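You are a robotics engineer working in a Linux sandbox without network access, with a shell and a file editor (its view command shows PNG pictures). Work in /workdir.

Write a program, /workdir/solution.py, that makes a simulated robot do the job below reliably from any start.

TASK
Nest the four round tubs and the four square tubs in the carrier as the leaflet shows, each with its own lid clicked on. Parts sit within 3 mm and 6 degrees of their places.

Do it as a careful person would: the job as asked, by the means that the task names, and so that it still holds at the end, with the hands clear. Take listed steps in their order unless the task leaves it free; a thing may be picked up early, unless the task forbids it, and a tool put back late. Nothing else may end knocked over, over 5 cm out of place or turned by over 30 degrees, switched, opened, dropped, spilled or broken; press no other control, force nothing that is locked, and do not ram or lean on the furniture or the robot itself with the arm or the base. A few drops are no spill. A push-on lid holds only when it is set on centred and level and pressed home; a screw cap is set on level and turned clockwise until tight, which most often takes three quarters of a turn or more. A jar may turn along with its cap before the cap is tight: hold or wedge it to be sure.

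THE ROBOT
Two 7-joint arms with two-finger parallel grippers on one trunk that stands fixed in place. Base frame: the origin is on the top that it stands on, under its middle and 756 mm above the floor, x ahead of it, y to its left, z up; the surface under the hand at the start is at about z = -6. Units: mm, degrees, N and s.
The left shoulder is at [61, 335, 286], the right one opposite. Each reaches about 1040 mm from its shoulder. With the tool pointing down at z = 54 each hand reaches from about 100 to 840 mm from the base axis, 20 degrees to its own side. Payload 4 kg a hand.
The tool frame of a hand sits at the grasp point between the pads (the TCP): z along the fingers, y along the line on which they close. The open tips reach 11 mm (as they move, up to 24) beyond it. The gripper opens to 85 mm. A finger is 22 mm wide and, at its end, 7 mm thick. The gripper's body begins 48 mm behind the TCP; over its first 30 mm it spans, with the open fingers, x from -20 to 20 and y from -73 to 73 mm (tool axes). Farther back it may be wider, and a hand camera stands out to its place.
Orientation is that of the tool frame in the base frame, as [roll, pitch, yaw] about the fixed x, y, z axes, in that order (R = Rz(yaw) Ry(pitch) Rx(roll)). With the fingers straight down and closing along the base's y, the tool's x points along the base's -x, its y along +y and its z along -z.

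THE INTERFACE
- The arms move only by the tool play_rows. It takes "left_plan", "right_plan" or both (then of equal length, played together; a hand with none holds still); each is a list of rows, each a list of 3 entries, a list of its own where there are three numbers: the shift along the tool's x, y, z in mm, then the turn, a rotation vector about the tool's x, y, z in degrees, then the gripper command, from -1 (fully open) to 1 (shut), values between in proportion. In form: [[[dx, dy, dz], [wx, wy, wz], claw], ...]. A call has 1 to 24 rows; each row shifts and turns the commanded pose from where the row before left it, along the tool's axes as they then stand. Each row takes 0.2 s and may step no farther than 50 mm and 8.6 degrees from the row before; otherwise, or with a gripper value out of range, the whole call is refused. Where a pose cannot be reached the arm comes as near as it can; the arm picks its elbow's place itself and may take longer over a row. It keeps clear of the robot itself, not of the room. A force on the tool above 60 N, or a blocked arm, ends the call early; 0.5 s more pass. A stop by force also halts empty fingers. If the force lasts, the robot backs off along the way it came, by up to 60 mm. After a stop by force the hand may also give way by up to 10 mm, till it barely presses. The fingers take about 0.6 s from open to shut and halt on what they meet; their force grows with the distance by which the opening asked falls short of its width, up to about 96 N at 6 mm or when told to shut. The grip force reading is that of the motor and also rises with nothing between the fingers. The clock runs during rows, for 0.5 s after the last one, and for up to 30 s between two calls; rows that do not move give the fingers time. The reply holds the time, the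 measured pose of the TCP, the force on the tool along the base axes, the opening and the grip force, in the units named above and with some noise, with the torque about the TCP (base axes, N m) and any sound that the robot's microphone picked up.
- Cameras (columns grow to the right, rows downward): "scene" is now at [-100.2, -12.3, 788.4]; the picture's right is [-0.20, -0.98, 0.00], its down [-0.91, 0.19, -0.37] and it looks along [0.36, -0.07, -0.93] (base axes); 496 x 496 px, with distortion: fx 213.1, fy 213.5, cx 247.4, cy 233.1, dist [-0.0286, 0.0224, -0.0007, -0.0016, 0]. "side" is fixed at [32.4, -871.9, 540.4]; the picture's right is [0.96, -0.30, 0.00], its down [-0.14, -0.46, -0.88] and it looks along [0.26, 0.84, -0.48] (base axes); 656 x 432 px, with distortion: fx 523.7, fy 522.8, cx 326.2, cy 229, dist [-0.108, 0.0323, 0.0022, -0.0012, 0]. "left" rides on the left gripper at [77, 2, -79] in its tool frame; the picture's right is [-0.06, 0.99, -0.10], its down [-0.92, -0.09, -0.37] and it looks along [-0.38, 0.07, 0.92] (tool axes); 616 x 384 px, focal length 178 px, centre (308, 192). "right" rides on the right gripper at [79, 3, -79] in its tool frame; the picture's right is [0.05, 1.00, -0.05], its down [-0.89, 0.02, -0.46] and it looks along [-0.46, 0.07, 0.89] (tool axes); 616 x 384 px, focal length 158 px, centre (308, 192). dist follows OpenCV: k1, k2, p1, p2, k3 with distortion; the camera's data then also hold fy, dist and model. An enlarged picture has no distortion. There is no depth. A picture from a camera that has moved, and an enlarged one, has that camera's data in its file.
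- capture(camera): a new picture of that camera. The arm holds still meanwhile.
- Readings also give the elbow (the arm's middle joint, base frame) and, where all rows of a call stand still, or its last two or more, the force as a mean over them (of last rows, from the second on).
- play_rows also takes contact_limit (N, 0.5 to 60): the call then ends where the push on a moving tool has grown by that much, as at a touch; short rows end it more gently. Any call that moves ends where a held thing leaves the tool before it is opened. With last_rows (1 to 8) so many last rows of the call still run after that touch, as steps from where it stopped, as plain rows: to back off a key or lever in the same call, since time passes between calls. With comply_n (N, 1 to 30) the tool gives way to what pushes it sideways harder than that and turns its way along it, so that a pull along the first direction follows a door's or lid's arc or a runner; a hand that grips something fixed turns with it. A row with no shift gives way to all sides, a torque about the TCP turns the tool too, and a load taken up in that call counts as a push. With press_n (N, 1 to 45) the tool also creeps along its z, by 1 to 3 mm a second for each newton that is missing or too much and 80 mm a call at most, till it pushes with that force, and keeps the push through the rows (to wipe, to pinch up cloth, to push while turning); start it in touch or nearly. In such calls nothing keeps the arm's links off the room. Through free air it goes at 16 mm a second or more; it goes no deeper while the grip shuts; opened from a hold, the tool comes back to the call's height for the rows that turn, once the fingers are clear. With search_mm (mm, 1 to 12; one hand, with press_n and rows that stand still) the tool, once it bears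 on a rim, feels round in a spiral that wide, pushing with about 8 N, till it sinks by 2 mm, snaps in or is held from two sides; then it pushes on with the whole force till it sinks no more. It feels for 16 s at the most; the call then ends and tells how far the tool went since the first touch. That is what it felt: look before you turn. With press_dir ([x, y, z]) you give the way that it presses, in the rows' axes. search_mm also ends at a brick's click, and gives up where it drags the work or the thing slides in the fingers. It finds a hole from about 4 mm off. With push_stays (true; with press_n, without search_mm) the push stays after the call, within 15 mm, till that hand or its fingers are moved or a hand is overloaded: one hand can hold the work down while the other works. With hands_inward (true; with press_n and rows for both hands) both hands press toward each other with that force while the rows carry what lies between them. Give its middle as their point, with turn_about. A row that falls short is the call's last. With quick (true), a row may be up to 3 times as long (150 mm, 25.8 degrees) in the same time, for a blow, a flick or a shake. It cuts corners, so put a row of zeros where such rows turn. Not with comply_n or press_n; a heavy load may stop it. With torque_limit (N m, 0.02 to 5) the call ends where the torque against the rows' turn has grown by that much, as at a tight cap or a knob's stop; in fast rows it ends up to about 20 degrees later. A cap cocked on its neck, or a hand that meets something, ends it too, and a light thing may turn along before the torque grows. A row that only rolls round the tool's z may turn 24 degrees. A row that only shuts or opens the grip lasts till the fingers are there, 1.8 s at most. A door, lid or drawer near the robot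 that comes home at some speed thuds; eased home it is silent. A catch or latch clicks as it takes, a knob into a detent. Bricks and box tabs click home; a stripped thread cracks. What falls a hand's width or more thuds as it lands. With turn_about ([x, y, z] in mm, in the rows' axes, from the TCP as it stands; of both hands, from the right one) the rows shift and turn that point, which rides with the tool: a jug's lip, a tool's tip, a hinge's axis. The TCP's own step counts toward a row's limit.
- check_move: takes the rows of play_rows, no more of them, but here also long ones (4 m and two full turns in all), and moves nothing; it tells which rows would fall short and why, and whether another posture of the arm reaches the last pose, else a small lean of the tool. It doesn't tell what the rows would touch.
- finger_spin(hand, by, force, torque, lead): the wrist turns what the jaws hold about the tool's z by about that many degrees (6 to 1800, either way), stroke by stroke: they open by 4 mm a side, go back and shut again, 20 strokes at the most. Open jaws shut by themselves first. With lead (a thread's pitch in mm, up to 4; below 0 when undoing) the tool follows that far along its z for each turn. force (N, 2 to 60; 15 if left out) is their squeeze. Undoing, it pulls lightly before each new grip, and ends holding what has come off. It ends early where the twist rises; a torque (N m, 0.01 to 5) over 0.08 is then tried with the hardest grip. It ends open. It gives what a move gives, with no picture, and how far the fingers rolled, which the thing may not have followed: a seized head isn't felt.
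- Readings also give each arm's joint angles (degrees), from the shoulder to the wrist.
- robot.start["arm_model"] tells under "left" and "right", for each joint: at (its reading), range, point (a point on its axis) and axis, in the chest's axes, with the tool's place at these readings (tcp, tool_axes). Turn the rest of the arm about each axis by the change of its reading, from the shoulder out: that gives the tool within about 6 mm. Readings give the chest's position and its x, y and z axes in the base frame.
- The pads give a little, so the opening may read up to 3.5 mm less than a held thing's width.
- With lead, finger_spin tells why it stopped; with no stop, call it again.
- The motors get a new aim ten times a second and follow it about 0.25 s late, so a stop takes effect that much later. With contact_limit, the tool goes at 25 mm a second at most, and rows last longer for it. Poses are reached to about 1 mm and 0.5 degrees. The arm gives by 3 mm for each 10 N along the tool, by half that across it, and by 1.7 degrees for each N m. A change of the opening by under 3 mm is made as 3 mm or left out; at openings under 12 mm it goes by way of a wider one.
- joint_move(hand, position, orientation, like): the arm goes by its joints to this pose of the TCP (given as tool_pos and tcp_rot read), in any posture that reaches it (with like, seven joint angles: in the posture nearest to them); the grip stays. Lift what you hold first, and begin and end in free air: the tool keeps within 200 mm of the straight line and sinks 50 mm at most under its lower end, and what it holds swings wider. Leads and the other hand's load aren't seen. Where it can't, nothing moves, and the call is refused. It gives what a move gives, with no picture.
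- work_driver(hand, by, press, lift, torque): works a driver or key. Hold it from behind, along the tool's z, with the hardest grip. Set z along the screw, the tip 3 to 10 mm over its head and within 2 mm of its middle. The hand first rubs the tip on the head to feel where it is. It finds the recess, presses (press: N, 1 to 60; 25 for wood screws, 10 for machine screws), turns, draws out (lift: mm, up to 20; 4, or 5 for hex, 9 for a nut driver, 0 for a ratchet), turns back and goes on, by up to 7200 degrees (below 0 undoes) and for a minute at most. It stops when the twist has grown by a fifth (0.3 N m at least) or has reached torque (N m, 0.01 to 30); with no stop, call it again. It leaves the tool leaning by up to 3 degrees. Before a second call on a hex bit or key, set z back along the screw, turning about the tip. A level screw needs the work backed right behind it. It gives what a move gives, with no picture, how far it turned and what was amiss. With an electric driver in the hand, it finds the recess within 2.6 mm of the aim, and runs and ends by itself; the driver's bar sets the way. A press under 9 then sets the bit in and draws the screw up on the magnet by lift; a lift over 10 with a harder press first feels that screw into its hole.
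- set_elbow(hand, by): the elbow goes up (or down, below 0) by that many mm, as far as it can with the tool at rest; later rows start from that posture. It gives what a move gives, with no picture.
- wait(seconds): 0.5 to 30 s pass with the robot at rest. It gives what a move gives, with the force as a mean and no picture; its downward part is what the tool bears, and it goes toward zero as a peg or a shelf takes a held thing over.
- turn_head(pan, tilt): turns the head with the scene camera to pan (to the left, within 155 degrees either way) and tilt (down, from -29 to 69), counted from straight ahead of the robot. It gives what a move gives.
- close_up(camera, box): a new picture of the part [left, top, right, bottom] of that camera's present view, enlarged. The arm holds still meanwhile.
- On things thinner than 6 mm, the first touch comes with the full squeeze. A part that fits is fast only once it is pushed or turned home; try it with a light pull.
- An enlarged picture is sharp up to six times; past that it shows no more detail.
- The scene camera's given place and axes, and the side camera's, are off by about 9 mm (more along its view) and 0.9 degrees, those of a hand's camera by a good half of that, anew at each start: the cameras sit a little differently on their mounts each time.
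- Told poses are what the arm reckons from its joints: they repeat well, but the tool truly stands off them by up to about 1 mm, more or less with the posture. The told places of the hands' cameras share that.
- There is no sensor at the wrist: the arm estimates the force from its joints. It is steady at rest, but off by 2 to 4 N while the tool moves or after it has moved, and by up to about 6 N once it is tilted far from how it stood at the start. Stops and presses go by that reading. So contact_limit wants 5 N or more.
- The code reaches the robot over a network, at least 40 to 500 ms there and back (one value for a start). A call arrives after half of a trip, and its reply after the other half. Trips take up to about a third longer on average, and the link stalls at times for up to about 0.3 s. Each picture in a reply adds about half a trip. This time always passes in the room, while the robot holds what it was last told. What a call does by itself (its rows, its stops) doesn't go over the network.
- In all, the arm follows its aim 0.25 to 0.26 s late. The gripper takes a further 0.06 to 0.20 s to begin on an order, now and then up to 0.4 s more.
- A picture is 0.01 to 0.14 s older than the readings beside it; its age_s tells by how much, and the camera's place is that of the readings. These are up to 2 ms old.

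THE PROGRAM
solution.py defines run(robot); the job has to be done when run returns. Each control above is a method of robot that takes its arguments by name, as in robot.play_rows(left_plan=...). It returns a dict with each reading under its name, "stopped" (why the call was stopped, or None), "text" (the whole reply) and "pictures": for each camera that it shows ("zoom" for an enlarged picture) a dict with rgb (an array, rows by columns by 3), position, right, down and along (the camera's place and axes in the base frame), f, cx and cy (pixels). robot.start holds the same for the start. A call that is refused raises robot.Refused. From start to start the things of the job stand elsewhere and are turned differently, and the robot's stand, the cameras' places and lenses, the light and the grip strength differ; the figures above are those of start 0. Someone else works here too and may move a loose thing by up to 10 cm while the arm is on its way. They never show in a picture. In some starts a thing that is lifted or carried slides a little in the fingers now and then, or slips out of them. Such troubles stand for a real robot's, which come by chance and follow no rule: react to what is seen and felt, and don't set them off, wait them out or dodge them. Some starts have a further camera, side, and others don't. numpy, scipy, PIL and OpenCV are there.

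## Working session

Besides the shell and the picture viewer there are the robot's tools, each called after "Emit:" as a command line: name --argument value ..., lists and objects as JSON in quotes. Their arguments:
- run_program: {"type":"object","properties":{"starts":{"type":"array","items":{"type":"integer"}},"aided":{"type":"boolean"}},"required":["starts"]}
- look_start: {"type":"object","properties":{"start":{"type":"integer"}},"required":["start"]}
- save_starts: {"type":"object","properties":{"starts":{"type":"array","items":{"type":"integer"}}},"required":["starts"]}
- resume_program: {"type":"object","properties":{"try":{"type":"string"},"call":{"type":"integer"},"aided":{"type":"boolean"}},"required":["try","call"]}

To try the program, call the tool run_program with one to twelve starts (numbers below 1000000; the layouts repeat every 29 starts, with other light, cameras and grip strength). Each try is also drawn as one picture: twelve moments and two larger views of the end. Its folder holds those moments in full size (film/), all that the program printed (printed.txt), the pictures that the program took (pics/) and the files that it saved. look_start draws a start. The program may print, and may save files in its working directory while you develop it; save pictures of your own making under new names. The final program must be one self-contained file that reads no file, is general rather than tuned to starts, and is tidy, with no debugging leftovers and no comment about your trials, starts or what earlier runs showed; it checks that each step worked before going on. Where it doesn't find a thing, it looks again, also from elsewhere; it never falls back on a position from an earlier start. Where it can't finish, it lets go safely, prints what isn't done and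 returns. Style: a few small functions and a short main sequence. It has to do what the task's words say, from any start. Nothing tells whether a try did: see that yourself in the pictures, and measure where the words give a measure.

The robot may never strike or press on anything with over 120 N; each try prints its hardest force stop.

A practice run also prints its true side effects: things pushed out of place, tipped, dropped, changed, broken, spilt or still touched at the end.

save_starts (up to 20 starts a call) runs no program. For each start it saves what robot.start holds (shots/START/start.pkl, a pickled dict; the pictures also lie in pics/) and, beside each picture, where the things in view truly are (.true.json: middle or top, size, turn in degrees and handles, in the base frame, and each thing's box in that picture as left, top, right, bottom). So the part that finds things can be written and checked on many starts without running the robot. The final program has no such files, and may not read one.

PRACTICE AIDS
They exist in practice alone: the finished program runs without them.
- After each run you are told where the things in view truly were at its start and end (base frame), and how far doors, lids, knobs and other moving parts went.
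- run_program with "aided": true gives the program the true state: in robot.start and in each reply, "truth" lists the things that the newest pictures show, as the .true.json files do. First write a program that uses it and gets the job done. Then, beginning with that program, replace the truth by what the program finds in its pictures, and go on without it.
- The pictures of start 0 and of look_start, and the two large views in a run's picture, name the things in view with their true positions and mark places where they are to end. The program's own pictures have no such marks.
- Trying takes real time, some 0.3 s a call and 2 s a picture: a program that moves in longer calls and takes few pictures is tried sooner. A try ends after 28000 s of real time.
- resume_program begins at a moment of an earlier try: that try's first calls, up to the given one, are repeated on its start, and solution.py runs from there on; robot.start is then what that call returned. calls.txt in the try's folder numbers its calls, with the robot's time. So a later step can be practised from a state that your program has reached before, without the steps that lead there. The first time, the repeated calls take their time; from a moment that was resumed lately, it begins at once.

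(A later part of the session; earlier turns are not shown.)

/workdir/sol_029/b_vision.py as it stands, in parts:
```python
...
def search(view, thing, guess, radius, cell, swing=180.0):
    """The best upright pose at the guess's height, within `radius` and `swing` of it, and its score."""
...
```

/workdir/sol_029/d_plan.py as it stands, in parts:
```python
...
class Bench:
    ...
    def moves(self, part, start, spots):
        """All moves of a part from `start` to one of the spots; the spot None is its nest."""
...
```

View /workdir/view/ends.png

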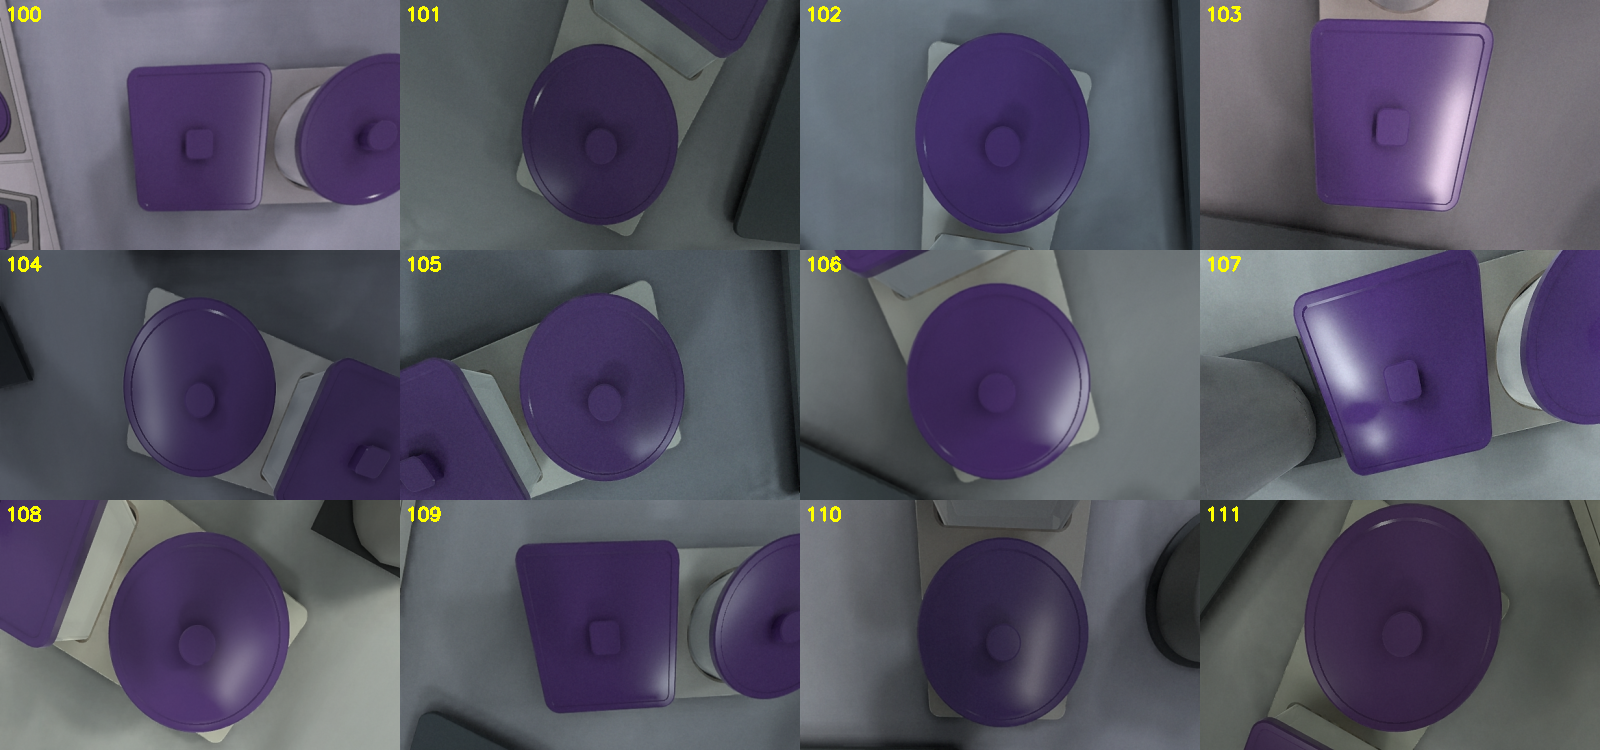

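```bash
cd /workdir && for d in runs/029_*; do echo $d $(grep ' cal carrier' $d/moves.txt | tail -2 | awk '{print $7}'); done; grep '^#' runs/029_start100/moves.txt | grep 'square' | grep 'nest\|down\|move\|caught' | awk '$2>380' | cut -c1-110; cat dev/drift.py; cat dev/ends.py
```

```text
runs/029_start100 0.93 0.93
runs/029_start101 0.93 0.93
runs/029_start102 1.02 1.02
runs/029_start103 0.95 0.96
runs/029_start104 0.93 0.93
runs/029_start105 0.97 0.97
runs/029_start106 1.00 1.00
runs/029_start107 1.02 1.02
runs/029_start108 1.02 1.02
runs/029_start109 0.94 0.94
runs/029_start110 0.96 0.96
runs/029_start111 1.03 1.03
# 483 move tiny square lid 20.45 left -6 36.71 0.00 True
# 504 move tiny square lid 1.33 right 0 90.07 -5.27 False
# 524 nest large square tub 0.69 -1.01 resid [0.4,0.5] at[394.1,-95.4,38.6]
# 524 nest medium square tub 0.59 1.79 resid [0.3,0.5] at[394.7,-95.7,32.4]
# 524 nest small square tub 0.70 0.17 resid [0.4,0.5] at[394.5,-95.8,26.1]
# 524 nest tiny square tub 0.52 -0.38 resid [0.4,0.5] at[394.5,-95.4,19.8]
# 544 down tiny square lid [0.7,0.2,-4.7]
# 552 nest large square tub 0.68 -0.95 resid [0.3,-0.2] at[394.4,-95.7,38.6]
# 552 nest medium square tub 0.60 1.65 resid [0.4,-0.5] at[395.0,-96.2,32.4]
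# 552 nest small square tub 0.72 0.25 resid [0.8,-0.1] at[395.3,-95.8,26.1]
# 552 nest tiny square lid 0.82 -0.70 resid [-0.2,1.0] at[394.1,-94.8,35.7]
# 573 nest large square tub 0.66 -1.05 resid [-0.5,0.1] at[393.9,-95.6,38.6]
# 573 nest medium square tub 0.63 1.44 resid [-0.5,0.1] at[394.5,-96.1,32.4]
# 573 nest small square tub 0.67 0.26 resid [-0.6,0.4] at[394.7,-95.4,26.1]
# 573 nest tiny square lid 0.82 -0.49 resid [-0.8,0.1] at[393.3,-95.4,35.7]
# 636 move small square lid 29.35 right -25 311.10 -5.90 True
# 656 move small square lid 0.99 right 0 353.95 -4.94 False
# 672 nest large square tub 0.67 0.78 resid [0.3,-0.2] at[394.2,-95.7,38.6]
# 672 nest medium square tub 0.63 1.76 resid [0.4,-0.1] at[395.0,-96.3,32.4]
# 672 nest small square tub 0.67 0.71 resid [0.4,-0.2] at[395.1,-95.6,26.1]
# 694 down small square lid [0.7,0.1,-3.3]
# 703 nest large square tub 0.60 0.31 resid [0.1,-0.4] at[394.4,-96.2,38.6]
# 703 nest medium square tub 0.58 1.77 resid [0.3,-0.2] at[395.3,-96.5,32.4]
# 703 nest small square lid 0.82 -1.24 resid [-0.1,-0.2] at[394.5,-96.0,51.1]
# 763 move medium square lid 19.61 right -6 -9.74 -5.90 True
# 788 move medium square lid 0.99 right 0 -5.88 -5.73 False
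# 805 nest large square tub 0.62 0.75 resid [-0.7,0.5] at[393.7,-95.7,38.6]
# 805 nest medium square tub 0.58 2.22 resid [-0.6,0.5] at[394.6,-96.0,32.4]
# 828 down medium square lid [0.0,0.1,-3.7]
# 834 nest large square tub 0.72 0.60 resid [0.7,0.3] at[394.4,-95.4,38.6]
# 834 nest medium square lid 0.74 -0.83 resid [0.4,0.2] at[394.8,-95.7,66.4]
# 879 move large square lid 1.97 left 0 307.36 265.16 False
# 909 move large square lid 1.93 left 0 307.58 265.02 False
# 928 nest large square tub 0.74 1.45 resid [-0.7,0.2] at[393.9,-95.8,38.6]
# 951 down large square lid [-0.4,0.2,-5.4]
# 959 nest large square lid 0.65 0.62 resid [-0.2,0.5] at[393.4,-95.4,81.8]
exec(open('/workdir/dev/load.py').read())
# drift.py RUN : offsets (carrier axes) of the nested tubs at each picture after a change
for run in sys.argv[1:]:
    S=pickle.load(open(f'/workdir/runs/{run}/shots.pkl','rb')); sc=true_scale(S[0]['truth']); last=None; print(run)
    for q in S:
        if 'see_nest' not in q['stack']: continue
        T=q['truth']; c=T['tub carrier']; out=[]; P=upright(*c['centre'][:2],0,c['yaw'])
        for sq in (0,1):
            w=apply(P,[(58 if sq else -58)*sc,0,0]); L=np.array(T[Tub(0,sq).name]['centre'])
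            for lv in range(4):
                e=(np.array(T[Tub(lv,sq).name]['centre'])-(L if lv else w))[:2]
                out.append('%+.0f%+.0f'%tuple(e) if abs(e).max()<10 else '    ')
            out.append('|')
        line=' '.join(out).replace('+0',' 0').replace('-0',' 0')+str(c['centre'][:2])
        if line!=last: print('%4d %-18s %s %s'%(q['call'],q['part'],'after ' if 'centre' in q['stack'] else 'before',line))
        last=line
exec(open('/workdir/dev/load.py').read())
import glob
rows=[];rel=[]
for f in sorted(sum((glob.glob(f'/workdir/runs/{p}*/shots.pkl') for p in sys.argv[1:]),[])):
    if 'Stopped' in open(f.replace('shots.pkl','printed.txt')).read(): continue
    T=pickle.load(open(f,'rb'))[-1]['truth']
    if not T: continue
    sc=true_scale(T); c=T['tub carrier']; P=upright(*c['centre'][:2],0,c['yaw'])
    for sq in (0,1):
        e=np.array([(apply(inverse(P),T[Tub(lv,sq).name]['centre'])-[(58 if sq else -58)*sc,0,0])[:2]*(1 if sq else -1) for lv in range(4)])
        rows.append(e)
R=np.array(rows); print(len(R))
print('mean',R.mean(0).round(2).tolist()); print('rms vs well',np.sqrt((R**2).mean(0)).round(2).tolist())
print('rms vs large',np.sqrt(((R-R[:,:1])**2).mean(0)).round(2).tolist())
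```

```bash
cd /workdir && python3 dev/ends.py 023 024; python3 dev/drift.py 024_start49 024_start58 024_start62 024_start65 024_start66; grep -v '^#' runs/029_start100/moves.txt | awk '($1>=553 && $1<=572)||($1>=684&&$1<=701)||($1>=818&&$1<=832)' | awk '{print $1,$4,$5,$6,$7,$8}' | cut -c1-130
```

```text
38
mean [[0.05, 0.03], [0.27, 0.02], [0.05, 0.1], [-0.02, 0.02]]
rms vs well [[0.64, 0.84], [0.8, 0.79], [0.89, 1.01], [0.97, 1.02]]
rms vs large [[0.0, 0.0], [0.64, 0.52], [0.74, 0.73], [0.83, 0.92]]
024_start49
  92 large round tub    before                     |                     |[255.0, 332.0]
 104 large round tub    after   0+1                |                     |[255.0, 332.0]
 121 large round tub    after   0 0                |                     |[255.0, 332.0]
 151 large square tub   after   0 0                |  0+1                |[255.0, 332.0]
 182 medium round tub   after   0 0  0 0           |  0+1                |[255.0, 332.0]
 212 medium square tub  after   0 0  0 0           |  0+1 +1 0           |[255.0, 332.0]
 228 medium square tub  after   0 0  0 0           |  0+1  0 0           |[255.0, 332.0]
 257 small square tub   after   0 0  0 0           |  0+1  0 0 +1+1      |[255.0, 332.0]
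 277 small square tub   after   0 0  0 0           |  0+1  0 0 +1 0      |[255.0, 332.0]
 295 small square tub   after   0 0  0 0           |  0+1  0 0  0 0      |[255.0, 332.0]
 352 small round tub    after   0 0  0 0 +1-1      |  0+1  0 0  0 0      |[255.0, 332.0]
 372 small round tub    after   0 0  0 0 -1-1      |  0+1  0 0  0 0      |[255.0, 332.0]
 386 small round tub    after   0 0  0 0  0 0      |  0+1  0 0  0 0      |[255.0, 332.0]
 426 tiny round tub     after   0 0  0 0  0 0 +1-1 |  0+1  0 0  0 0      |[255.0, 332.0]
 468 tiny square tub    after   0 0  0 0  0 0 +1-1 |  0+1  0 0  0 0  0+1 |[255.0, 332.0]
 514 tiny round lid     after   0 0  0 0  0 0 +1 0 |  0+1  0 0  0 0  0+1 |[255.0, 332.0]
 607 small round lid    after   0 0  0-1  0 0 +1-1 |  0+1  0 0  0 0  0+1 |[255.0, 332.0]
 655 small square lid   after   0 0  0-1  0 0 +1-1 |  0+1  0 0 +1 0 +1+1 |[255.0, 332.0]
 704 medium round lid   after   0 0  0 0 +1 0 +2 0 |  0+1  0 0 +1 0 +1+1 |[255.0, 332.0]
 780 medium square lid  after   0 0  0 0 +1 0 +2 0 |  0+1 +1 0 +2 0 +2+1 |[255.0, 332.0]
 826 large round lid    after   0 0  0 0  0 0 +1 0 |  0+1 +1 0 +2 0 +2+1 |[255.0, 332.0]
 846 large round lid    after  +1+1  0 0  0 0 +1 0 |  0+1 +1 0 +2 0 +2+1 |[255.0, 332.0]
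 927 large square lid   after  +1+1  0 0  0 0 +1 0 |  0 0 +1 0 +2 0 +2+1 |[255.0, 332.0]
 944 large square lid   after  +1+1  0 0  0 0 +1 0 |  0+1 +1 0 +2 0 +2+1 |[255.0, 332.0]
024_start58
  97 large round tub    before                     |                     |[335.0, -76.0]
 116 large round tub    after  +1 0                |                     |[335.0, -76.0]
 146 large square tub   after  +1 0                |  0+1                |[335.0, -76.0]
 179 medium round tub   after  +1 0  0+1           | -1+1                |[335.0, -76.0]
 212 medium square tub  after  +1 0  0+1           | -1+1 +1 0           |[335.0, -76.0]
 227 medium square tub  after  +1 0  0+1           |  0+1 -1 0           |[335.0, -76.0]
 296 small square tub   after  +1 0  0+1           |  0+1 -1 0  0 0      |[335.0, -76.0]
 329 small round tub    after  +1 0  0+1 -2 0      |  0+1 -1 0  0 0      |[335.0, -76.0]
 344 small round tub    after  +1 0  0+1  0+1      |  0+1 -1 0  0 0      |[335.0, -76.0]
 378 tiny square tub    after  +1 0  0+1  0+1      |  0+1 -1 0  0 0 -1 0 |[335.0, -76.0]
 409 tiny round tub     after  +1 0  0+1  0+1 -1+1 |  0+1 -1 0  0 0 -1 0 |[335.0, -76.0]
 426 tiny round tub     after  +1 0  0+1  0+1 -1 0 |  0+1 -1 0  0 0 -1 0 |[335.0, -76.0]
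 474 tiny round lid     after  +1 0  0 0  0 0 -1+1 |  0+1 -1 0  0 0 -1 0 |[335.0, -76.0]
 519 tiny square lid    after  +1 0  0 0  0 0 -1+1 |  0+1  0 0  0 0  0 0 |[335.0, -76.0]
 577 small square lid   after  +1 0  0 0  0 0 -1+1 |  0+1  0 0 -2 0 -2 0 |[335.0, -76.0]
 619 small round lid    after  +1 0  0 0  0 0  0+1 |  0+1  0 0 -2 0 -2 0 |[335.0, -76.0]
 661 medium round lid   after  +1 0 -1 0 -1 0 -1 0 |  0+1  0 0 -2 0 -2 0 |[335.0, -76.0]
 710 medium square lid  after  +1 0 -1 0 -1 0 -1 0 |  0+1 +1 0 -1 0 -1 0 |[335.0, -76.0]
 819 large round lid    after  +1+1 -1 0 -1 0 -2 0 |  0+1 +1 0 -1 0 -1 0 |[335.0, -76.0]
024_start62
  92 large square tub   before                     |                     |[265.0, 275.0]
 104 large square tub   after                      | +1 0                |[265.0, 275.0]
 126 large square tub   after                      |  0 0                |[265.0, 275.0]
 183 large round tub    after  +1 0                |  0 0                |[265.0, 275.0]
 200 large round tub    after  -1+1                |  0 0                |[265.0, 275.0]
 217 large round tub    after   0+1                |  0 0                |[265.0, 275.0]
 249 medium square tub  after   0+1                |  0 0  0 0           |[265.0, 275.0]
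 309 medium round tub   after   0+1  0 0           |  0 0  0 0           |[265.0, 275.0]
 343 small square tub   after   0+1  0 0           |  0 0 +1 0  0 0      |[265.0, 275.0]
 401 small round tub    after   0+1  0 0 -1 0      |  0 0 +1 0  0 0      |[265.0, 275.0]
 433 tiny square tub    after   0+1  0 0 -1 0      |  0 0 +1 0  0 0  0 0 |[265.0, 275.0]
 499 tiny round tub     after   0+1  0 0 -1 0 -3+1 |  0 0 +1 0  0 0  0 0 |[265.0, 275.0]
 510 tiny round tub     after   0+1  0 0 -1 0 -1 0 |  0 0 +1 0  0 0  0 0 |[265.0, 275.0]
 554 tiny round lid     after   0+1  0 0 -1 0 -1+1 |  0 0 +1 0  0 0  0 0 |[265.0, 275.0]
 569 tiny round lid     after   0+1  0 0 -1 0  0 0 |  0 0 +1 0  0 0  0 0 |[265.0, 275.0]
 633 tiny square lid    after   0+1  0 0 -1 0  0 0 |  0 0 +1+1  0+1  0 0 |[265.0, 275.0]
 679 small square lid   after   0+1  0 0 -1 0  0 0 |  0 0 +1+1  0 0  0 0 |[265.0, 275.0]
 788 medium round lid   after   0+1  0-1 -1 0  0-1 |  0 0 +1+1  0 0  0 0 |[265.0, 275.0]
 865 medium square lid  after   0+1  0-1 -1 0  0-1 | +1 0  0+1 -1+1 -1 0 |[265.0, 275.0]
 900 large square lid   after   0+1  0-1 -1 0  0-1 |  0 0  0 0  0 0  0-1 |[265.0, 275.0]
 939 large round lid    after  -1+1  0-1  0 0  0-1 |  0 0  0 0  0 0  0-1 |[265.0, 275.0]
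024_start65
  91 large round tub    before                     |                     |[324.0, 226.0]
 111 large round tub    after   0-1                |                     |[324.0, 226.0]
 143 large square tub   after   0-1                | +1+1                |[324.0, 226.0]
 173 medium square tub  after   0-1                | +1+1  0 0           |[324.0, 226.0]
 209 medium round tub   after   0-1  0 0           | +1+1  0 0           |[324.0, 226.0]
 245 small round tub    after   0-1  0 0 -1+1      | +1+1  0 0           |[324.0, 226.0]
 264 small round tub    after   0-1  0 0  0 0      | +1+1  0 0           |[324.0, 226.0]
 297 small square tub   after   0-1  0 0  0 0      | +1+1  0 0  0+1      |[324.0, 226.0]
 313 small square tub   after   0-1  0 0  0 0      | +1+1  0 0  0-1      |[324.0, 226.0]
 348 tiny round tub     after   0-1  0 0  0 0  0-1 | +1+1  0 0  0-1      |[324.0, 226.0]
 404 tiny square tub    after   0-1  0 0  0 0  0-1 | +1+1  0 0  0-1  0 0 |[324.0, 226.0]
 443 tiny round lid     after   0-1  0 0  0 0  0 0 | +1+1  0 0  0-1  0 0 |[324.0, 226.0]
 512 tiny square lid    after   0-1  0 0  0 0  0 0 | +1+1  0 0  0-1  0-2 |[324.0, 226.0]
 528 tiny square lid    after   0-1  0 0  0 0  0 0 | +1+1  0 0  0-1 -1-1 |[324.0, 226.0]
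 545 tiny square lid    after   0-1  0 0  0 0  0 0 | +1+1  0 0  0-1  0-1 |[324.0, 226.0]
 588 small round lid    after   0-1  0 0  0-1  0-1 | +1+1  0 0  0-1  0-1 |[324.0, 226.0]
 710 medium square lid  after   0-1  0 0  0-1  0-1 | +1+1 -1 0 -1-1 -1-1 |[324.0, 226.0]
 750 large round lid    after   0-2  0 0  0 0  0 0 | +1+1 -1 0 -1-1 -1-1 |[324.0, 226.0]
 795 large square lid   after   0-2  0 0  0 0  0 0 |  0+1 -1 0  0-1  0-1 |[324.0, 226.0]
024_start66
  96 large round tub    before                     |                     |[329.0, -77.0]
 109 large round tub    after   0 0                |                     |[329.0, -77.0]
 138 large square tub   after   0 0                |  0-1                |[329.0, -77.0]
 173 medium round tub   after   0 0  0 0           |  0-1                |[329.0, -77.0]
 188 medium round tub   after   0 0  0-1           |  0-1                |[329.0, -77.0]
 219 medium square tub  after   0 0  0-1           |  0-1  0 0           |[329.0, -77.0]
 251 small round tub    after   0 0  0-1  0 0      |  0-1  0 0           |[329.0, -77.0]
 283 small square tub   after   0 0  0-1  0 0      |  0-1  0 0  0 0      |[329.0, -77.0]
 315 tiny round tub     after   0 0  0-1  0 0 +1-1 |  0-1  0 0  0 0      |[329.0, -77.0]
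 351 tiny square tub    after   0 0  0-1  0 0 +1-1 |  0-1  0 0  0 0 +1 0 |[329.0, -77.0]
 398 tiny round lid     after   0 0  0-1  0-1  0-1 |  0-1  0 0  0 0 +1 0 |[329.0, -77.0]
 442 tiny square lid    after   0 0  0-1  0-1  0-1 |  0-1  0 0  0 0  0 0 |[329.0, -77.0]
 481 small round lid    after   0 0  0-1 -1-1 -1-1 |  0-1  0 0  0 0  0 0 |[329.0, -77.0]
 550 small square lid   after   0 0  0-1 -1-1 -1-1 |  0-1  0+1  0 0 -1 0 |[329.0, -77.0]
 597 medium square lid  after   0 0  0-1 -1-1 -1-1 |  0-1  0 0  0-1 -1-1 |[329.0, -77.0]
 642 medium round lid   after   0 0  0 0 -1 0 -1-1 |  0-1  0 0  0-1 -1-1 |[329.0, -77.0]
 691 large round lid    after   0-1  0 0 -1 0 -1 0 |  0-1  0 0  0-1  0-1 |[329.0, -77.0]
 739 large square lid   after   0-1  0 0 -1 0 -1 0 |  0 0  0 0 -1-1 -1-1 |[329.0, -77.0]
553 jaws<loosen<shift_over<centre<fit<<lambda><persist [317,-88.3,174.2] [179.8,0.1,-5.0] F[-0.2,-2.3,-1.4] w18.0
554 travel<go<shift_over<centre<fit<<lambda><persist [394.2,-94.9,174.0] [179.9,0.2,-4.9] F[-1.8,-1.4,-0.7] w18.0
555 line<settle<travel<go<shift_over<centre<fit<<lambd [393.1,-94.7,139.6] [-179.8,-0.3,-4.8] F[-1.6,-2.1,0.6] w18.0
556 line<lower<feel_down<lower_freely<travel<go<shift_ [395.1,-94.4,118.0] [-179.8,0.2,-4.8] F[0.1,-2.5,-0.1] w18.0
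557 line<lower<feel_down<lower_freely<grasp<shift_over [394,-95.8,75.5] [179.6,-0.2,-4.8] F[-0.1,-1.8,0.1] w18.0
558 line<settle<grasp<shift_over<centre<fit<<lambda><p [394.6,-94.6,76.1] [-179.8,-0.2,-4.8] F[-0.4,-1.3,-0.7] w18.0
559 line<lower<feel_down<lower_freely<grasp<shift_over [392.8,-95.2,62.0] [179.8,0.3,-5.1] F[-0.4,-2,1.4] w18.0
560 line<settle<grasp<shift_over<centre<fit<<lambda><p [394.1,-95.5,63.4] [179.8,0.2,-5.2] F[-1.5,-1.8,0.5] w18.0
561 jaws<grasp<shift_over<centre<fit<<lambda><persist [394,-95.4,63.3] [179.8,0.2,-5.2] F[-1.6,-1.6,0.4] w14.8
562 line<lift<line_up<shift_over<centre<fit<<lambda><p [394,-95.6,64.3] [179.8,0.2,-5.2] F[-1.6,-2.2,-0.1] w14.8
563 line<settle<line_up<shift_over<centre<fit<<lambda> [394,-95.5,64.2] [179.8,0.2,-5.2] F[-1.6,-2.1,-0.2] w14.8
564 line<settle<line_up<shift_over<centre<fit<<lambda> [394,-95.5,64.2] [179.8,0.2,-5.2] F[-1.5,-2.1,-0.1] w14.8
565 line<settle<line_up<shift_over<centre<fit<<lambda> [395.2,-95.6,64.3] [179.8,0.2,-5.2] F[-1.2,-2.6,-0.5] w14.8
566 line<settle<line_up<shift_over<centre<fit<<lambda> [395.1,-95.6,64.3] [179.8,0.2,-5.2] F[-1.3,-2.5,-0.4] w14.8
567 line<settle<line_up<shift_over<centre<fit<<lambda> [394.1,-95.3,64.1] [179.8,0.2,-5.2] F[-0.5,-2.1,-0.4] w14.8
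568 line<settle<line_up<shift_over<centre<fit<<lambda> [394.1,-95.4,64.1] [179.8,0.2,-5.2] F[-0.7,-2.1,-0.3] w14.8
569 jaws<loosen<let_go<shift_over<centre<fit<<lambda>< [394.1,-95.4,63.9] [179.8,0.2,-5.2] F[-0.6,-2.1,-0.2] w17.2
570 line<let_go<shift_over<centre<fit<<lambda><persist [393.5,-95.7,84.6] [179.8,0.1,-5.1] F[-1.6,-2.6,-0.6] w17.2
571 line<rise<travel<go<peer<centre<fit<<lambda><persi [394.4,-95.8,175.7] [179.9,0,-5.1] F[-0.8,-1.6,-1.0] w17.2
572 travel<go<peer<centre<fit<<lambda><persist [316,-89,174.0] [179.9,0,-4.6] F[-0.1,-1.7,0.3] w17.2
684 line<settle<set_on_rim<click_on<put_in<carry<fit<< [395,-95.3,86.9] [-179.7,-0.4,-5.3] F[-1,-0.9,-0.3] w14.8
685 line<settle<set_on_rim<click_on<put_in<carry<fit<< [394.6,-95.8,86.3] [-179.7,0.2,-5.3] F[0.5,-0.6,-0.1] w14.8
686 line<lower<set_on_rim<click_on<put_in<carry<fit<<l [394.9,-95.8,79.4] [-179.8,-0.3,-4.8] F[-1.4,-0.8,-0.1] w14.8
687 press_until_click<click_on<put_in<carry<fit<<lambd [395.1,-95.4,78.3] [-179.7,-0.5,-4.8] F[0.4,-1.3,4.6] w14.8
688 press_until_click<click_on<put_in<carry<fit<<lambd [395.1,-95.2,77.8] [-179.6,-0.6,-4.8] F[-0.4,-0.7,10.1] w14.8
689 press_until_click<click_on<put_in<carry<fit<<lambd [395.1,-95.5,77.1] [-179.5,-0.7,-4.8] F[0.2,0.2,13.8] w14.8
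690 press_until_click<click_on<put_in<carry<fit<<lambd [395,-96.2,75.3] [-179.5,-0.8,-4.8] F[-0.8,0.1,16.8] w14.8
691 press_until_click<click_on<put_in<carry<fit<<lambd [395.1,-96.1,74.4] [-179.6,-0.9,-4.8] F[-1,-1.3,23.4] w14.8
692 press_until_click<click_on<put_in<carry<fit<<lambd [395.3,-95.6,74.1] [-179.5,-1,-4.8] F[-1.8,-1.9,26.6] w14.8
693 press_until_click<click_on<put_in<carry<fit<<lambd [394.9,-95.4,72.8] [-179.4,-1.1,-4.8] F[-0.5,-0.6,29.9] w14.8
694 press_until_click<click_on<put_in<carry<fit<<lambd [395.6,-95.8,74.0] [-179.8,-0.4,-4.8] F[-1.3,-1.7,4.1] w14.8
695 line<lift<line_up<put_in<carry<fit<<lambda><persis [395.8,-95.7,74.3] [-179.8,-0.4,-4.8] F[-1.2,-1.3,0.8] w14.8
696 line<settle<line_up<put_in<carry<fit<<lambda><pers [394.4,-96.5,74.4] [-179.8,-0.4,-4.8] F[0.2,-1.5,-0.7] w14.8
697 line<settle<line_up<put_in<carry<fit<<lambda><pers [394.5,-96.5,74.3] [-179.8,-0.3,-4.8] F[0.2,-1.6,-0.5] w14.8
698 line<settle<line_up<put_in<carry<fit<<lambda><pers [394.5,-96.2,74.9] [-179.7,0,-5.2] F[0,-1.6,-0.5] w14.8
699 jaws<loosen<let_go<put_in<carry<fit<<lambda><persi [394.5,-95.9,74.9] [-179.8,0,-5.1] F[-0.1,-1.3,-0.2] w25.9
700 line<let_go<put_in<carry<fit<<lambda><persist [394.6,-95.6,95.0] [-179.7,0,-5.1] F[0.5,-2,-0.8] w25.9
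701 line<rise<travel<go<peer<centre<fit<<lambda><persi [394.5,-95.6,175.2] [-179.7,-0.2,-5.1] F[0.1,-1.8,-1.3] w25.9
818 line<settle<set_on_rim<click_on<put_in<carry<fit<< [394.7,-96.4,101.5] [179.9,0.1,-5.6] F[-0.4,-0.9,-0.2] w14.8
819 line<lower<set_on_rim<click_on<put_in<carry<fit<<l [394.5,-95.9,95.5] [179.8,0,-5.5] F[-1,-1.8,1.3] w14.8
820 press_until_click<click_on<put_in<carry<fit<<lambd [394.2,-96.1,93.9] [179.9,-0.1,-5.5] F[-0.6,-0.9,4.0] w14.8
821 press_until_click<click_on<put_in<carry<fit<<lambd [394.2,-96,93.6] [180,-0.2,-5.5] F[-0.4,-1.2,8.7] w14.8
822 press_until_click<click_on<put_in<carry<fit<<lambd [394.6,-95.4,92.8] [180,-0.3,-5.5] F[-1.6,-1.4,14.2] w14.8
823 press_until_click<click_on<put_in<carry<fit<<lambd [394.6,-96,91.5] [-179.8,-0.5,-5.4] F[-0.2,0,16.3] w14.8
824 press_until_click<click_on<put_in<carry<fit<<lambd [394.5,-96,90.1] [-179.8,-0.5,-5.4] F[0.3,-1.1,19.7] w14.8
825 press_until_click<click_on<put_in<carry<fit<<lambd [394.5,-95.9,89.8] [-179.8,-0.6,-5.4] F[-0.1,-1.9,24.8] w14.8
826 press_until_click<click_on<put_in<carry<fit<<lambd [394.9,-95.8,89.7] [-179.6,-0.7,-5.4] F[-2.2,-1.2,30.0] w14.8
827 press_until_click<click_on<put_in<carry<fit<<lambd [394.9,-95.5,88.4] [-179.7,-0.7,-5.4] F[-1,-2.6,35.2] w14.8
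828 press_until_click<click_on<put_in<carry<fit<<lambd [394.7,-96,89.3] [179.9,-0.1,-5.5] F[-0.6,-2.3,3.2] w14.8
829 line<lift<line_up<put_in<carry<fit<<lambda><persis [394.6,-96,90.0] [179.8,0,-5.5] F[0.5,-2,-0.4] w14.8
830 jaws<loosen<let_go<put_in<carry<fit<<lambda><persi [394.7,-96.1,89.9] [179.8,-0.3,-5.5] F[-0.4,-1.5,0.8] w25.9
831 line<let_go<put_in<carry<fit<<lambda><persist [395.1,-96.2,109.9] [179.8,-0.3,-5.5] F[-1.9,-1.5,0.4] w25.9
832 line<rise<travel<go<peer<centre<fit<<lambda><persi [394.3,-95.6,175.7] [179.8,-0.3,-5.5] F[-0.1,-2.9,-0.2] w25.9
```

```bash
cd /workdir && for s in 101 104; do n=$(grep 'go over the rim' runs/029_start$s/moves.txt | awk '{print $2}'); echo == $s $n; grep '^#' runs/029_start$s/moves.txt | awk -v n=$n '$2>n-75 && $2<n+75' | cut -c1-110; done
```

```text
== 101 765
# 694 down small square lid [0.3,-0.3,-2.7]
# 702 nest large square tub 0.71 1.52 resid [-0.3,-0.1] at[332.8,118.9,43.3]
# 702 nest medium square tub 0.60 2.77 resid [-0.4,-0.0] at[333.3,119.5,37.0]
# 702 nest small square lid 0.84 -1.49 resid [0.1,0.2] at[333.5,118.4,55.7]
# 702 error small square lid [0.4,-0.1] 0.05
# 702 error small square lid [0.4,-0.1] 0.05
# 702 move medium square lid 0.99 left 0 265.39 -22.84 False
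# 709 see medium square lid 0.78 at[301.2,-73.4,30.0]
# 711 see medium square lid 0.71 at[301.1,-73.5,30.1]
# 721 held medium square lid 0.72 0.72 0.65 [-0.3,-0.3,-0.6] at[300.5,-73.3,127.7]
# 724 nest large square tub 0.72 1.75 resid [0.0,-0.2] at[332.9,118.8,43.3]
# 724 nest medium square tub 0.59 2.84 resid [0.1,-0.2] at[333.3,119.3,37.0]
# 725 held medium square lid 0.66 0.66 0.57 [-0.2,-0.6,0.1] at[262.7,149.7,152.1]
# 729 held medium square lid 0.69 0.69 1.33 [0.1,0.4,0.2] at[334.0,119.1,108.2]
# 736 caught [-0.4,0.3,4.2]
# 745 caught [1.2,0.4,4.2]
# 750 caught [0.3,0.5,4.3]
# 753 caught [-0.8,0.0,4.2]
# 760 caught [0.1,-1.5,4.4]
# 764 caught [0.8,-0.3,4.4]
# 765 TROUBLE medium square lid it does not go over the rim
# 767 held medium square lid 0.68 0.68 0.92 [-0.3,0.1,-2.7] at[334.6,119.4,124.7]
# 770 held medium square lid 0.69 0.69 0.28 [-0.2,0.3,-0.4] at[235.5,-18.9,75.7]
# 777 seek carrier 0.40 at[283.4,139.5,10.8]
# 780 seek medium square lid 0.70 0.00 at[236.1,-19.6,30.6]
# 791 seek2 medium square lid 0.68 0.00 at[236.5,-19.6,29.8]
# 796 nest large square tub 0.69 0.92 resid [0.5,0.4] at[333.3,118.9,43.3]
# 796 nest medium square tub 0.65 2.36 resid [1.0,0.3] at[334.3,119.3,37.0]
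# 796 error medium square tub [0.9,0.3] 0.14
# 796 error medium square tub [0.9,0.3] 0.14
# 796 move medium square lid 0.85 right 0 67.42 67.50 False
# 801 see medium square lid 0.74 at[236.4,-19.7,29.7]
# 803 see medium square lid 0.65 at[236.3,-19.6,29.8]
# 810 held medium square lid 0.70 0.70 0.46 [-0.1,0.1,-0.8] at[236.0,-20.2,127.7]
# 813 nest large square tub 0.73 0.55 resid [-0.4,-0.5] at[332.9,118.4,43.3]
# 813 nest medium square tub 0.61 1.68 resid [-0.3,-0.6] at[334.1,118.7,37.0]
# 814 held medium square lid 0.67 0.67 0.79 [0.3,-0.1,-4.1] at[304.2,46.6,148.0]
# 818 held medium square lid 0.69 0.68 0.64 [-0.2,0.2,0.9] at[332.7,118.9,108.6]
# 834 down medium square lid [-0.2,-0.2,-8.6]
== 104 723
# 662 down small round lid [0.9,-0.1,-0.0]
# 668 nest large round tub 0.79 -1.57 resid [0.2,0.5] at[248.5,240.8,37.2]
# 668 nest medium round tub 0.65 1.24 resid [0.2,0.7] at[248.3,241.2,30.9]
# 668 nest small round lid 0.86 -1.47 resid [0.1,0.6] at[248.4,240.1,49.6]
# 668 error small round lid [0.1,-0.2] 0.00
# 668 error small round lid [0.1,-0.2] 0.00
# 668 move medium square lid 1.38 right 0 -3.03 61.81 False
# 673 see medium square lid 0.76 at[289.6,-76.6,26.1]
# 675 see medium square lid 0.68 at[289.5,-76.4,26.0]
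# 682 held medium square lid 0.72 0.72 0.67 [0.8,-0.7,-0.4] at[289.9,-77.3,123.2]
# 685 nest large square tub 0.71 0.48 resid [-0.0,0.8] at[344.1,189.2,37.2]
# 685 nest medium square tub 0.60 1.52 resid [0.1,0.8] at[344.8,189.8,30.9]
# 686 held medium square lid 0.67 0.67 1.32 [0.3,0.1,0.5] at[308.8,120.6,146.1]
# 690 held medium square lid 0.66 0.66 1.42 [-0.1,-0.2,0.2] at[344.1,189.0,101.2]
# 699 caught [0.1,0.7,7.0]
# 703 caught [1.0,1.4,7.3]
# 710 caught [-0.0,1.4,7.3]
# 715 caught [-0.8,1.0,7.1]
# 719 caught [0.3,-0.3,7.4]
# 722 caught [1.4,-0.5,7.4]
# 723 TROUBLE medium square lid it does not go over the rim
# 725 held medium square lid 0.67 0.67 1.05 [-0.0,0.2,-6.3] at[345.6,188.5,118.1]
# 728 held medium square lid 0.71 0.71 0.92 [0.4,-0.7,-0.2] at[379.0,38.2,68.3]
# 729 TROUBLE medium square lid it slipped out of the fingers
# 735 seek carrier 0.36 at[295.8,215.0,4.5]
# 737 seek medium square lid 0.71 0.00 at[382.5,28.6,28.0]
# 745 seek2 medium square lid 0.72 0.00 at[382.4,29.2,26.6]
# 747 nest large square tub 0.72 1.54 resid [1.0,-0.6] at[344.5,188.9,37.2]
# 747 nest medium square tub 0.61 2.64 resid [1.4,-1.2] at[345.6,188.9,30.9]
# 747 error medium square tub [0.9,0.1] 0.15
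# 747 error medium square tub [0.9,0.1] 0.15
# 747 move medium square lid 0.82 right 0 79.41 62.35 False
# 755 see medium square lid 0.75 at[383.0,29.8,26.0]
# 757 see medium square lid 0.66 at[382.8,29.5,26.0]
# 764 held medium square lid 0.71 0.71 0.54 [0.6,-0.1,-0.0] at[383.8,30.4,121.6]
# 767 nest large square tub 0.72 0.23 resid [-0.1,0.9] at[344.3,189.7,37.2]
# 767 nest medium square tub 0.64 1.29 resid [-0.1,0.8] at[345.5,189.7,30.9]
# 768 held medium square lid 0.68 0.68 1.23 [0.3,-0.3,-0.4] at[308.5,120.0,145.7]
# 772 held medium square lid 0.67 0.67 1.15 [0.1,0.2,0.0] at[344.4,190.2,100.5]
# 792 down medium square lid [-0.7,-0.0,0.2]
```

```bash
cd /workdir && cat > /tmp/t.py <<'E'
import glob,re,numpy as np
for f in sorted(glob.glob('/workdir/runs/01[78]_*/moves.txt')+glob.glob('/workdir/runs/02[349]_*/moves.txt')):
    out=[]; prev=''
    for l in open(f):
        if l.startswith('#') and ' held ' in l:
            v=eval(re.search(r'(\[[^\]]*\]) at',l).group(1))
            if np.linalg.norm(v)>2.3: w=l.split(); out.append(f'{w[1]}:{w[3][0]}{w[4][0]}{w[5][0]}{v}'.replace(' ',''))
        if 'TROUBLE' in l and ('slipped' in l or 'not in the fingers' in l): w=l.split(); out.append(f'{w[1]}:{w[3][0]}{w[4][0]}{w[5][0]}-OUT({prev.split()[3][:22]})')
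        if not l.startswith('#'): prev=l
    if out: print(f.split('/')[3],' '.join(out))
E
python3 /tmp/t.py; grep -h '^# [0-9]* down' runs/02[349]_*/moves.txt | python3 -c "
import sys,numpy as np
d={}
for l in sys.stdin:
    w=l.split(); d.setdefault(w[3],[]).append(eval(w[6])[2])
for k,v in d.items(): print(k,np.sort(v)[:14])
"
```

```text
017_start1 437:trl[3.4,-4.2,6.3]
017_start7 352:tst[1.4,-0.4,2.5]
018_start19 157:mrt[0.3,-0.5,2.5] 267:srt[0.5,0.2,-2.9]
018_start21 144:lrt[-0.2,2.4,0.7] 201:mst[-0.9,-2.0,-0.9] 413:tst[1.5,1.3,1.6] 528:tsl-OUT(travel<go<peer<put_in<)
018_start22 361:trt[-1.3,1.3,-3.7] 365:trt[-0.5,-0.9,3.4]
018_start26 339:trt[0.4,0.4,-2.5]
018_start28 463:tsl-OUT(travel<go<peer<put_in<)
018_start34 349:trt[-0.9,-0.4,-2.1] 605:srl[-1.1,-0.8,-3.1]
018_start35 213:mst[1.3,0.9,2.4] 676:msl[-0.3,-1.4,-2.3]
023_start21 198:mst[0.7,2.1,1.3]
023_start26 490:trt[-0.2,0.6,-2.3]
023_start34 334:sst[0.2,0.4,3.2] 521:trl[-1.1,-0.5,-2.6] 696:srl[-0.4,-0.7,-3.5] 1040:lsl[0.1,-0.1,-4.2]
023_start42 307:tst[2.0,-1.2,0.9] 459:trl-OUT(travel<go<peer<put_in<) 563:tsl[-0.0,0.0,-3.8] 825:msl[-0.1,-0.0,-4.5]
023_start49 610:ssl[0.1,-1.1,-2.3]
023_start53 363:srt[5.7,-1.7,-1.7] 363:srt-OUT(line<rise<pick_up<carr) 595:tsl-OUT(travel<go<peer<put_in<)
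024_start26 363:trt[-1.0,-1.0,-3.1]
024_start40 662:msl[-0.1,0.3,-2.9] 664:msl-OUT(travel<go<peer<put_in<)
024_start65 361:tst[1.6,-0.2,1.8]
024_start73 518:tst[-2.1,4.8,6.5] 522:tst[-0.4,-4.1,-4.9] 739:ssl[0.5,0.1,-2.4] 740:ssl-OUT(travel<go<put_in<carry) 804:ssl-OUT(travel<go<peer<put_in<)
024_start81 238:mrt[0.9,-0.1,2.3] 630:tsl-OUT(line<lower<feel_down<l)
029_start100 104:lst[1.0,1.8,1.4] 895:lsl-OUT(line<rise<pick_up<carr)
029_start101 642:ssl-OUT(travel<go<peer<put_in<) 767:msl[-0.3,0.1,-2.7] 814:msl[0.3,-0.1,-4.1] 913:lsl[0.2,-0.2,-3.7]
029_start102 906:lrl-OUT(line<rise<pick_up<carr)
029_start104 725:msl[-0.0,0.2,-6.3] 729:msl-OUT(line<lower<feel_down<l) 909:lsl[-0.3,-0.6,-2.4]
029_start105 92:lst[2.3,1.3,0.7] 95:lst[-1.1,-2.2,0.6] 403:sst[2.9,-1.0,4.0] 406:sst[0.1,-3.3,-3.6]
029_start106 327:srt[0.2,-1.2,-2.2]
029_start107 543:tst[0.9,-0.2,2.4]
029_start108 545:trl-OUT(line<lower<feel_down<l) 937:lrl[-0.6,0.1,-2.6]
029_start109 610:ssl[-0.1,-0.1,-4.3]
029_start110 802:msl[0.5,-0.2,-5.7]
029_start111 408:trt[-0.5,-0.1,-3.7] 741:msl[-0.3,-0.3,-3.9] 843:lsl-OUT(travel<go<peer<put_in<)
tiny [-7.6 -6.4 -6.3 -6.2 -5.4 -5.2 -5.1 -5.1 -4.9 -4.7 -2.2 -1.6 -1.2 -1.1]
small [-5.7 -5.1 -4.5 -4.  -3.7 -3.7 -3.6 -3.5 -3.3 -3.2 -2.7 -2.7 -2.6 -2.4]
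medium [-8.6 -5.3 -5.  -4.4 -4.3 -4.1 -4.1 -4.  -3.7 -3.5 -2.2 -1.1 -0.8 -0.8]
large [-8.  -5.4 -5.1 -4.9 -4.7 -4.6 -4.5 -4.  -3.8 -3.3 -0.8 -0.7 -0.7 -0.6]
```

```bash
cd /workdir && grep ' caught ' runs/01[78]_*/moves.txt runs/02[2349]_*/moves.txt | cut -c6-80; grep -h 'lower<set_on_rim' runs/029_*/moves.txt | wc -l
```

```text
017_start12/moves.txt:# 763 caught [0.1,0.4,6.0]
017_start12/moves.txt:# 769 caught [1.2,0.6,6.5]
017_start12/moves.txt:# 839 caught [0.2,0.1,6.9]
017_start12/moves.txt:# 844 caught [0.3,1.3,6.7]
017_start12/moves.txt:# 853 caught [0.6,0.8,6.7]
017_start12/moves.txt:# 859 caught [-1.0,-0.2,6.5]
017_start12/moves.txt:# 865 caught [-0.1,-1.2,6.6]
017_start12/moves.txt:# 868 caught [0.4,-1.0,6.4]
017_start14/moves.txt:# 549 caught [0.4,-0.4,5.6]
017_start15/moves.txt:# 706 caught [0.3,0.3,6.0]
017_start15/moves.txt:# 711 caught [0.6,0.8,6.2]
017_start15/moves.txt:# 720 caught [0.1,1.3,6.0]
017_start15/moves.txt:# 723 caught [-0.8,-0.1,6.0]
017_start16/moves.txt:# 755 caught [-0.2,0.1,6.1]
017_start16/moves.txt:# 760 caught [0.2,0.5,6.1]
018_start21/moves.txt:# 574 caught [0.3,0.0,5.7]
018_start21/moves.txt:# 699 caught [0.3,-0.3,7.9]
018_start21/moves.txt:# 768 caught [0.4,0.1,6.2]
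018_start21/moves.txt:# 828 caught [0.5,0.2,6.4]
018_start21/moves.txt:# 837 caught [0.8,0.9,6.4]
018_start21/moves.txt:# 846 caught [-1.0,0.8,5.7]
018_start27/moves.txt:# 687 caught [0.3,-0.5,6.1]
018_start27/moves.txt:# 694 caught [1.6,0.1,6.1]
018_start35/moves.txt:# 684 caught [0.1,0.4,4.6]
018_start35/moves.txt:# 687 caught [0.6,0.8,5.2]
018_start35/moves.txt:# 690 caught [0.1,1.2,5.2]
018_start35/moves.txt:# 695 caught [-1.0,-0.2,5.2]
022_start12/moves.txt:# 746 caught [0.3,-0.4,6.1]
022_start12/moves.txt:# 754 caught [1.3,0.9,6.1]
022_start3/moves.txt:# 858 caught [-0.2,-0.3,5.5]
023_start2/moves.txt:# 803 caught [0.7,-0.4,5.8]
023_start21/moves.txt:# 544 caught [0.7,0.6,7.5]
023_start21/moves.txt:# 842 caught [-0.3,0.4,7.1]
023_start21/moves.txt:# 847 caught [1.2,1.0,7.2]
023_start21/moves.txt:# 851 caught [0.0,0.8,6.7]
023_start49/moves.txt:# 510 caught [0.5,0.9,7.1]
024_start40/moves.txt:# 532 caught [1.5,-1.4,6.2]
024_start62/moves.txt:# 843 caught [-0.3,0.6,5.9]
024_start74/moves.txt:# 760 caught [0.3,0.3,6.2]
024_start74/moves.txt:# 768 caught [0.1,1.1,6.1]
024_start74/moves.txt:# 777 caught [0.0,1.4,4.8]
029_start101/moves.txt:# 736 caught [-0.4,0.3,4.2]
029_start101/moves.txt:# 745 caught [1.2,0.4,4.2]
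029_start101/moves.txt:# 750 caught [0.3,0.5,4.3]
029_start101/moves.txt:# 753 caught [-0.8,0.0,4.2]
029_start101/moves.txt:# 760 caught [0.1,-1.5,4.4]
029_start101/moves.txt:# 764 caught [0.8,-0.3,4.4]
029_start104/moves.txt:# 699 caught [0.1,0.7,7.0]
029_start104/moves.txt:# 703 caught [1.0,1.4,7.3]
029_start104/moves.txt:# 710 caught [-0.0,1.4,7.3]
029_start104/moves.txt:# 715 caught [-0.8,1.0,7.1]
029_start104/moves.txt:# 719 caught [0.3,-0.3,7.4]
029_start104/moves.txt:# 722 caught [1.4,-0.5,7.4]
108
```

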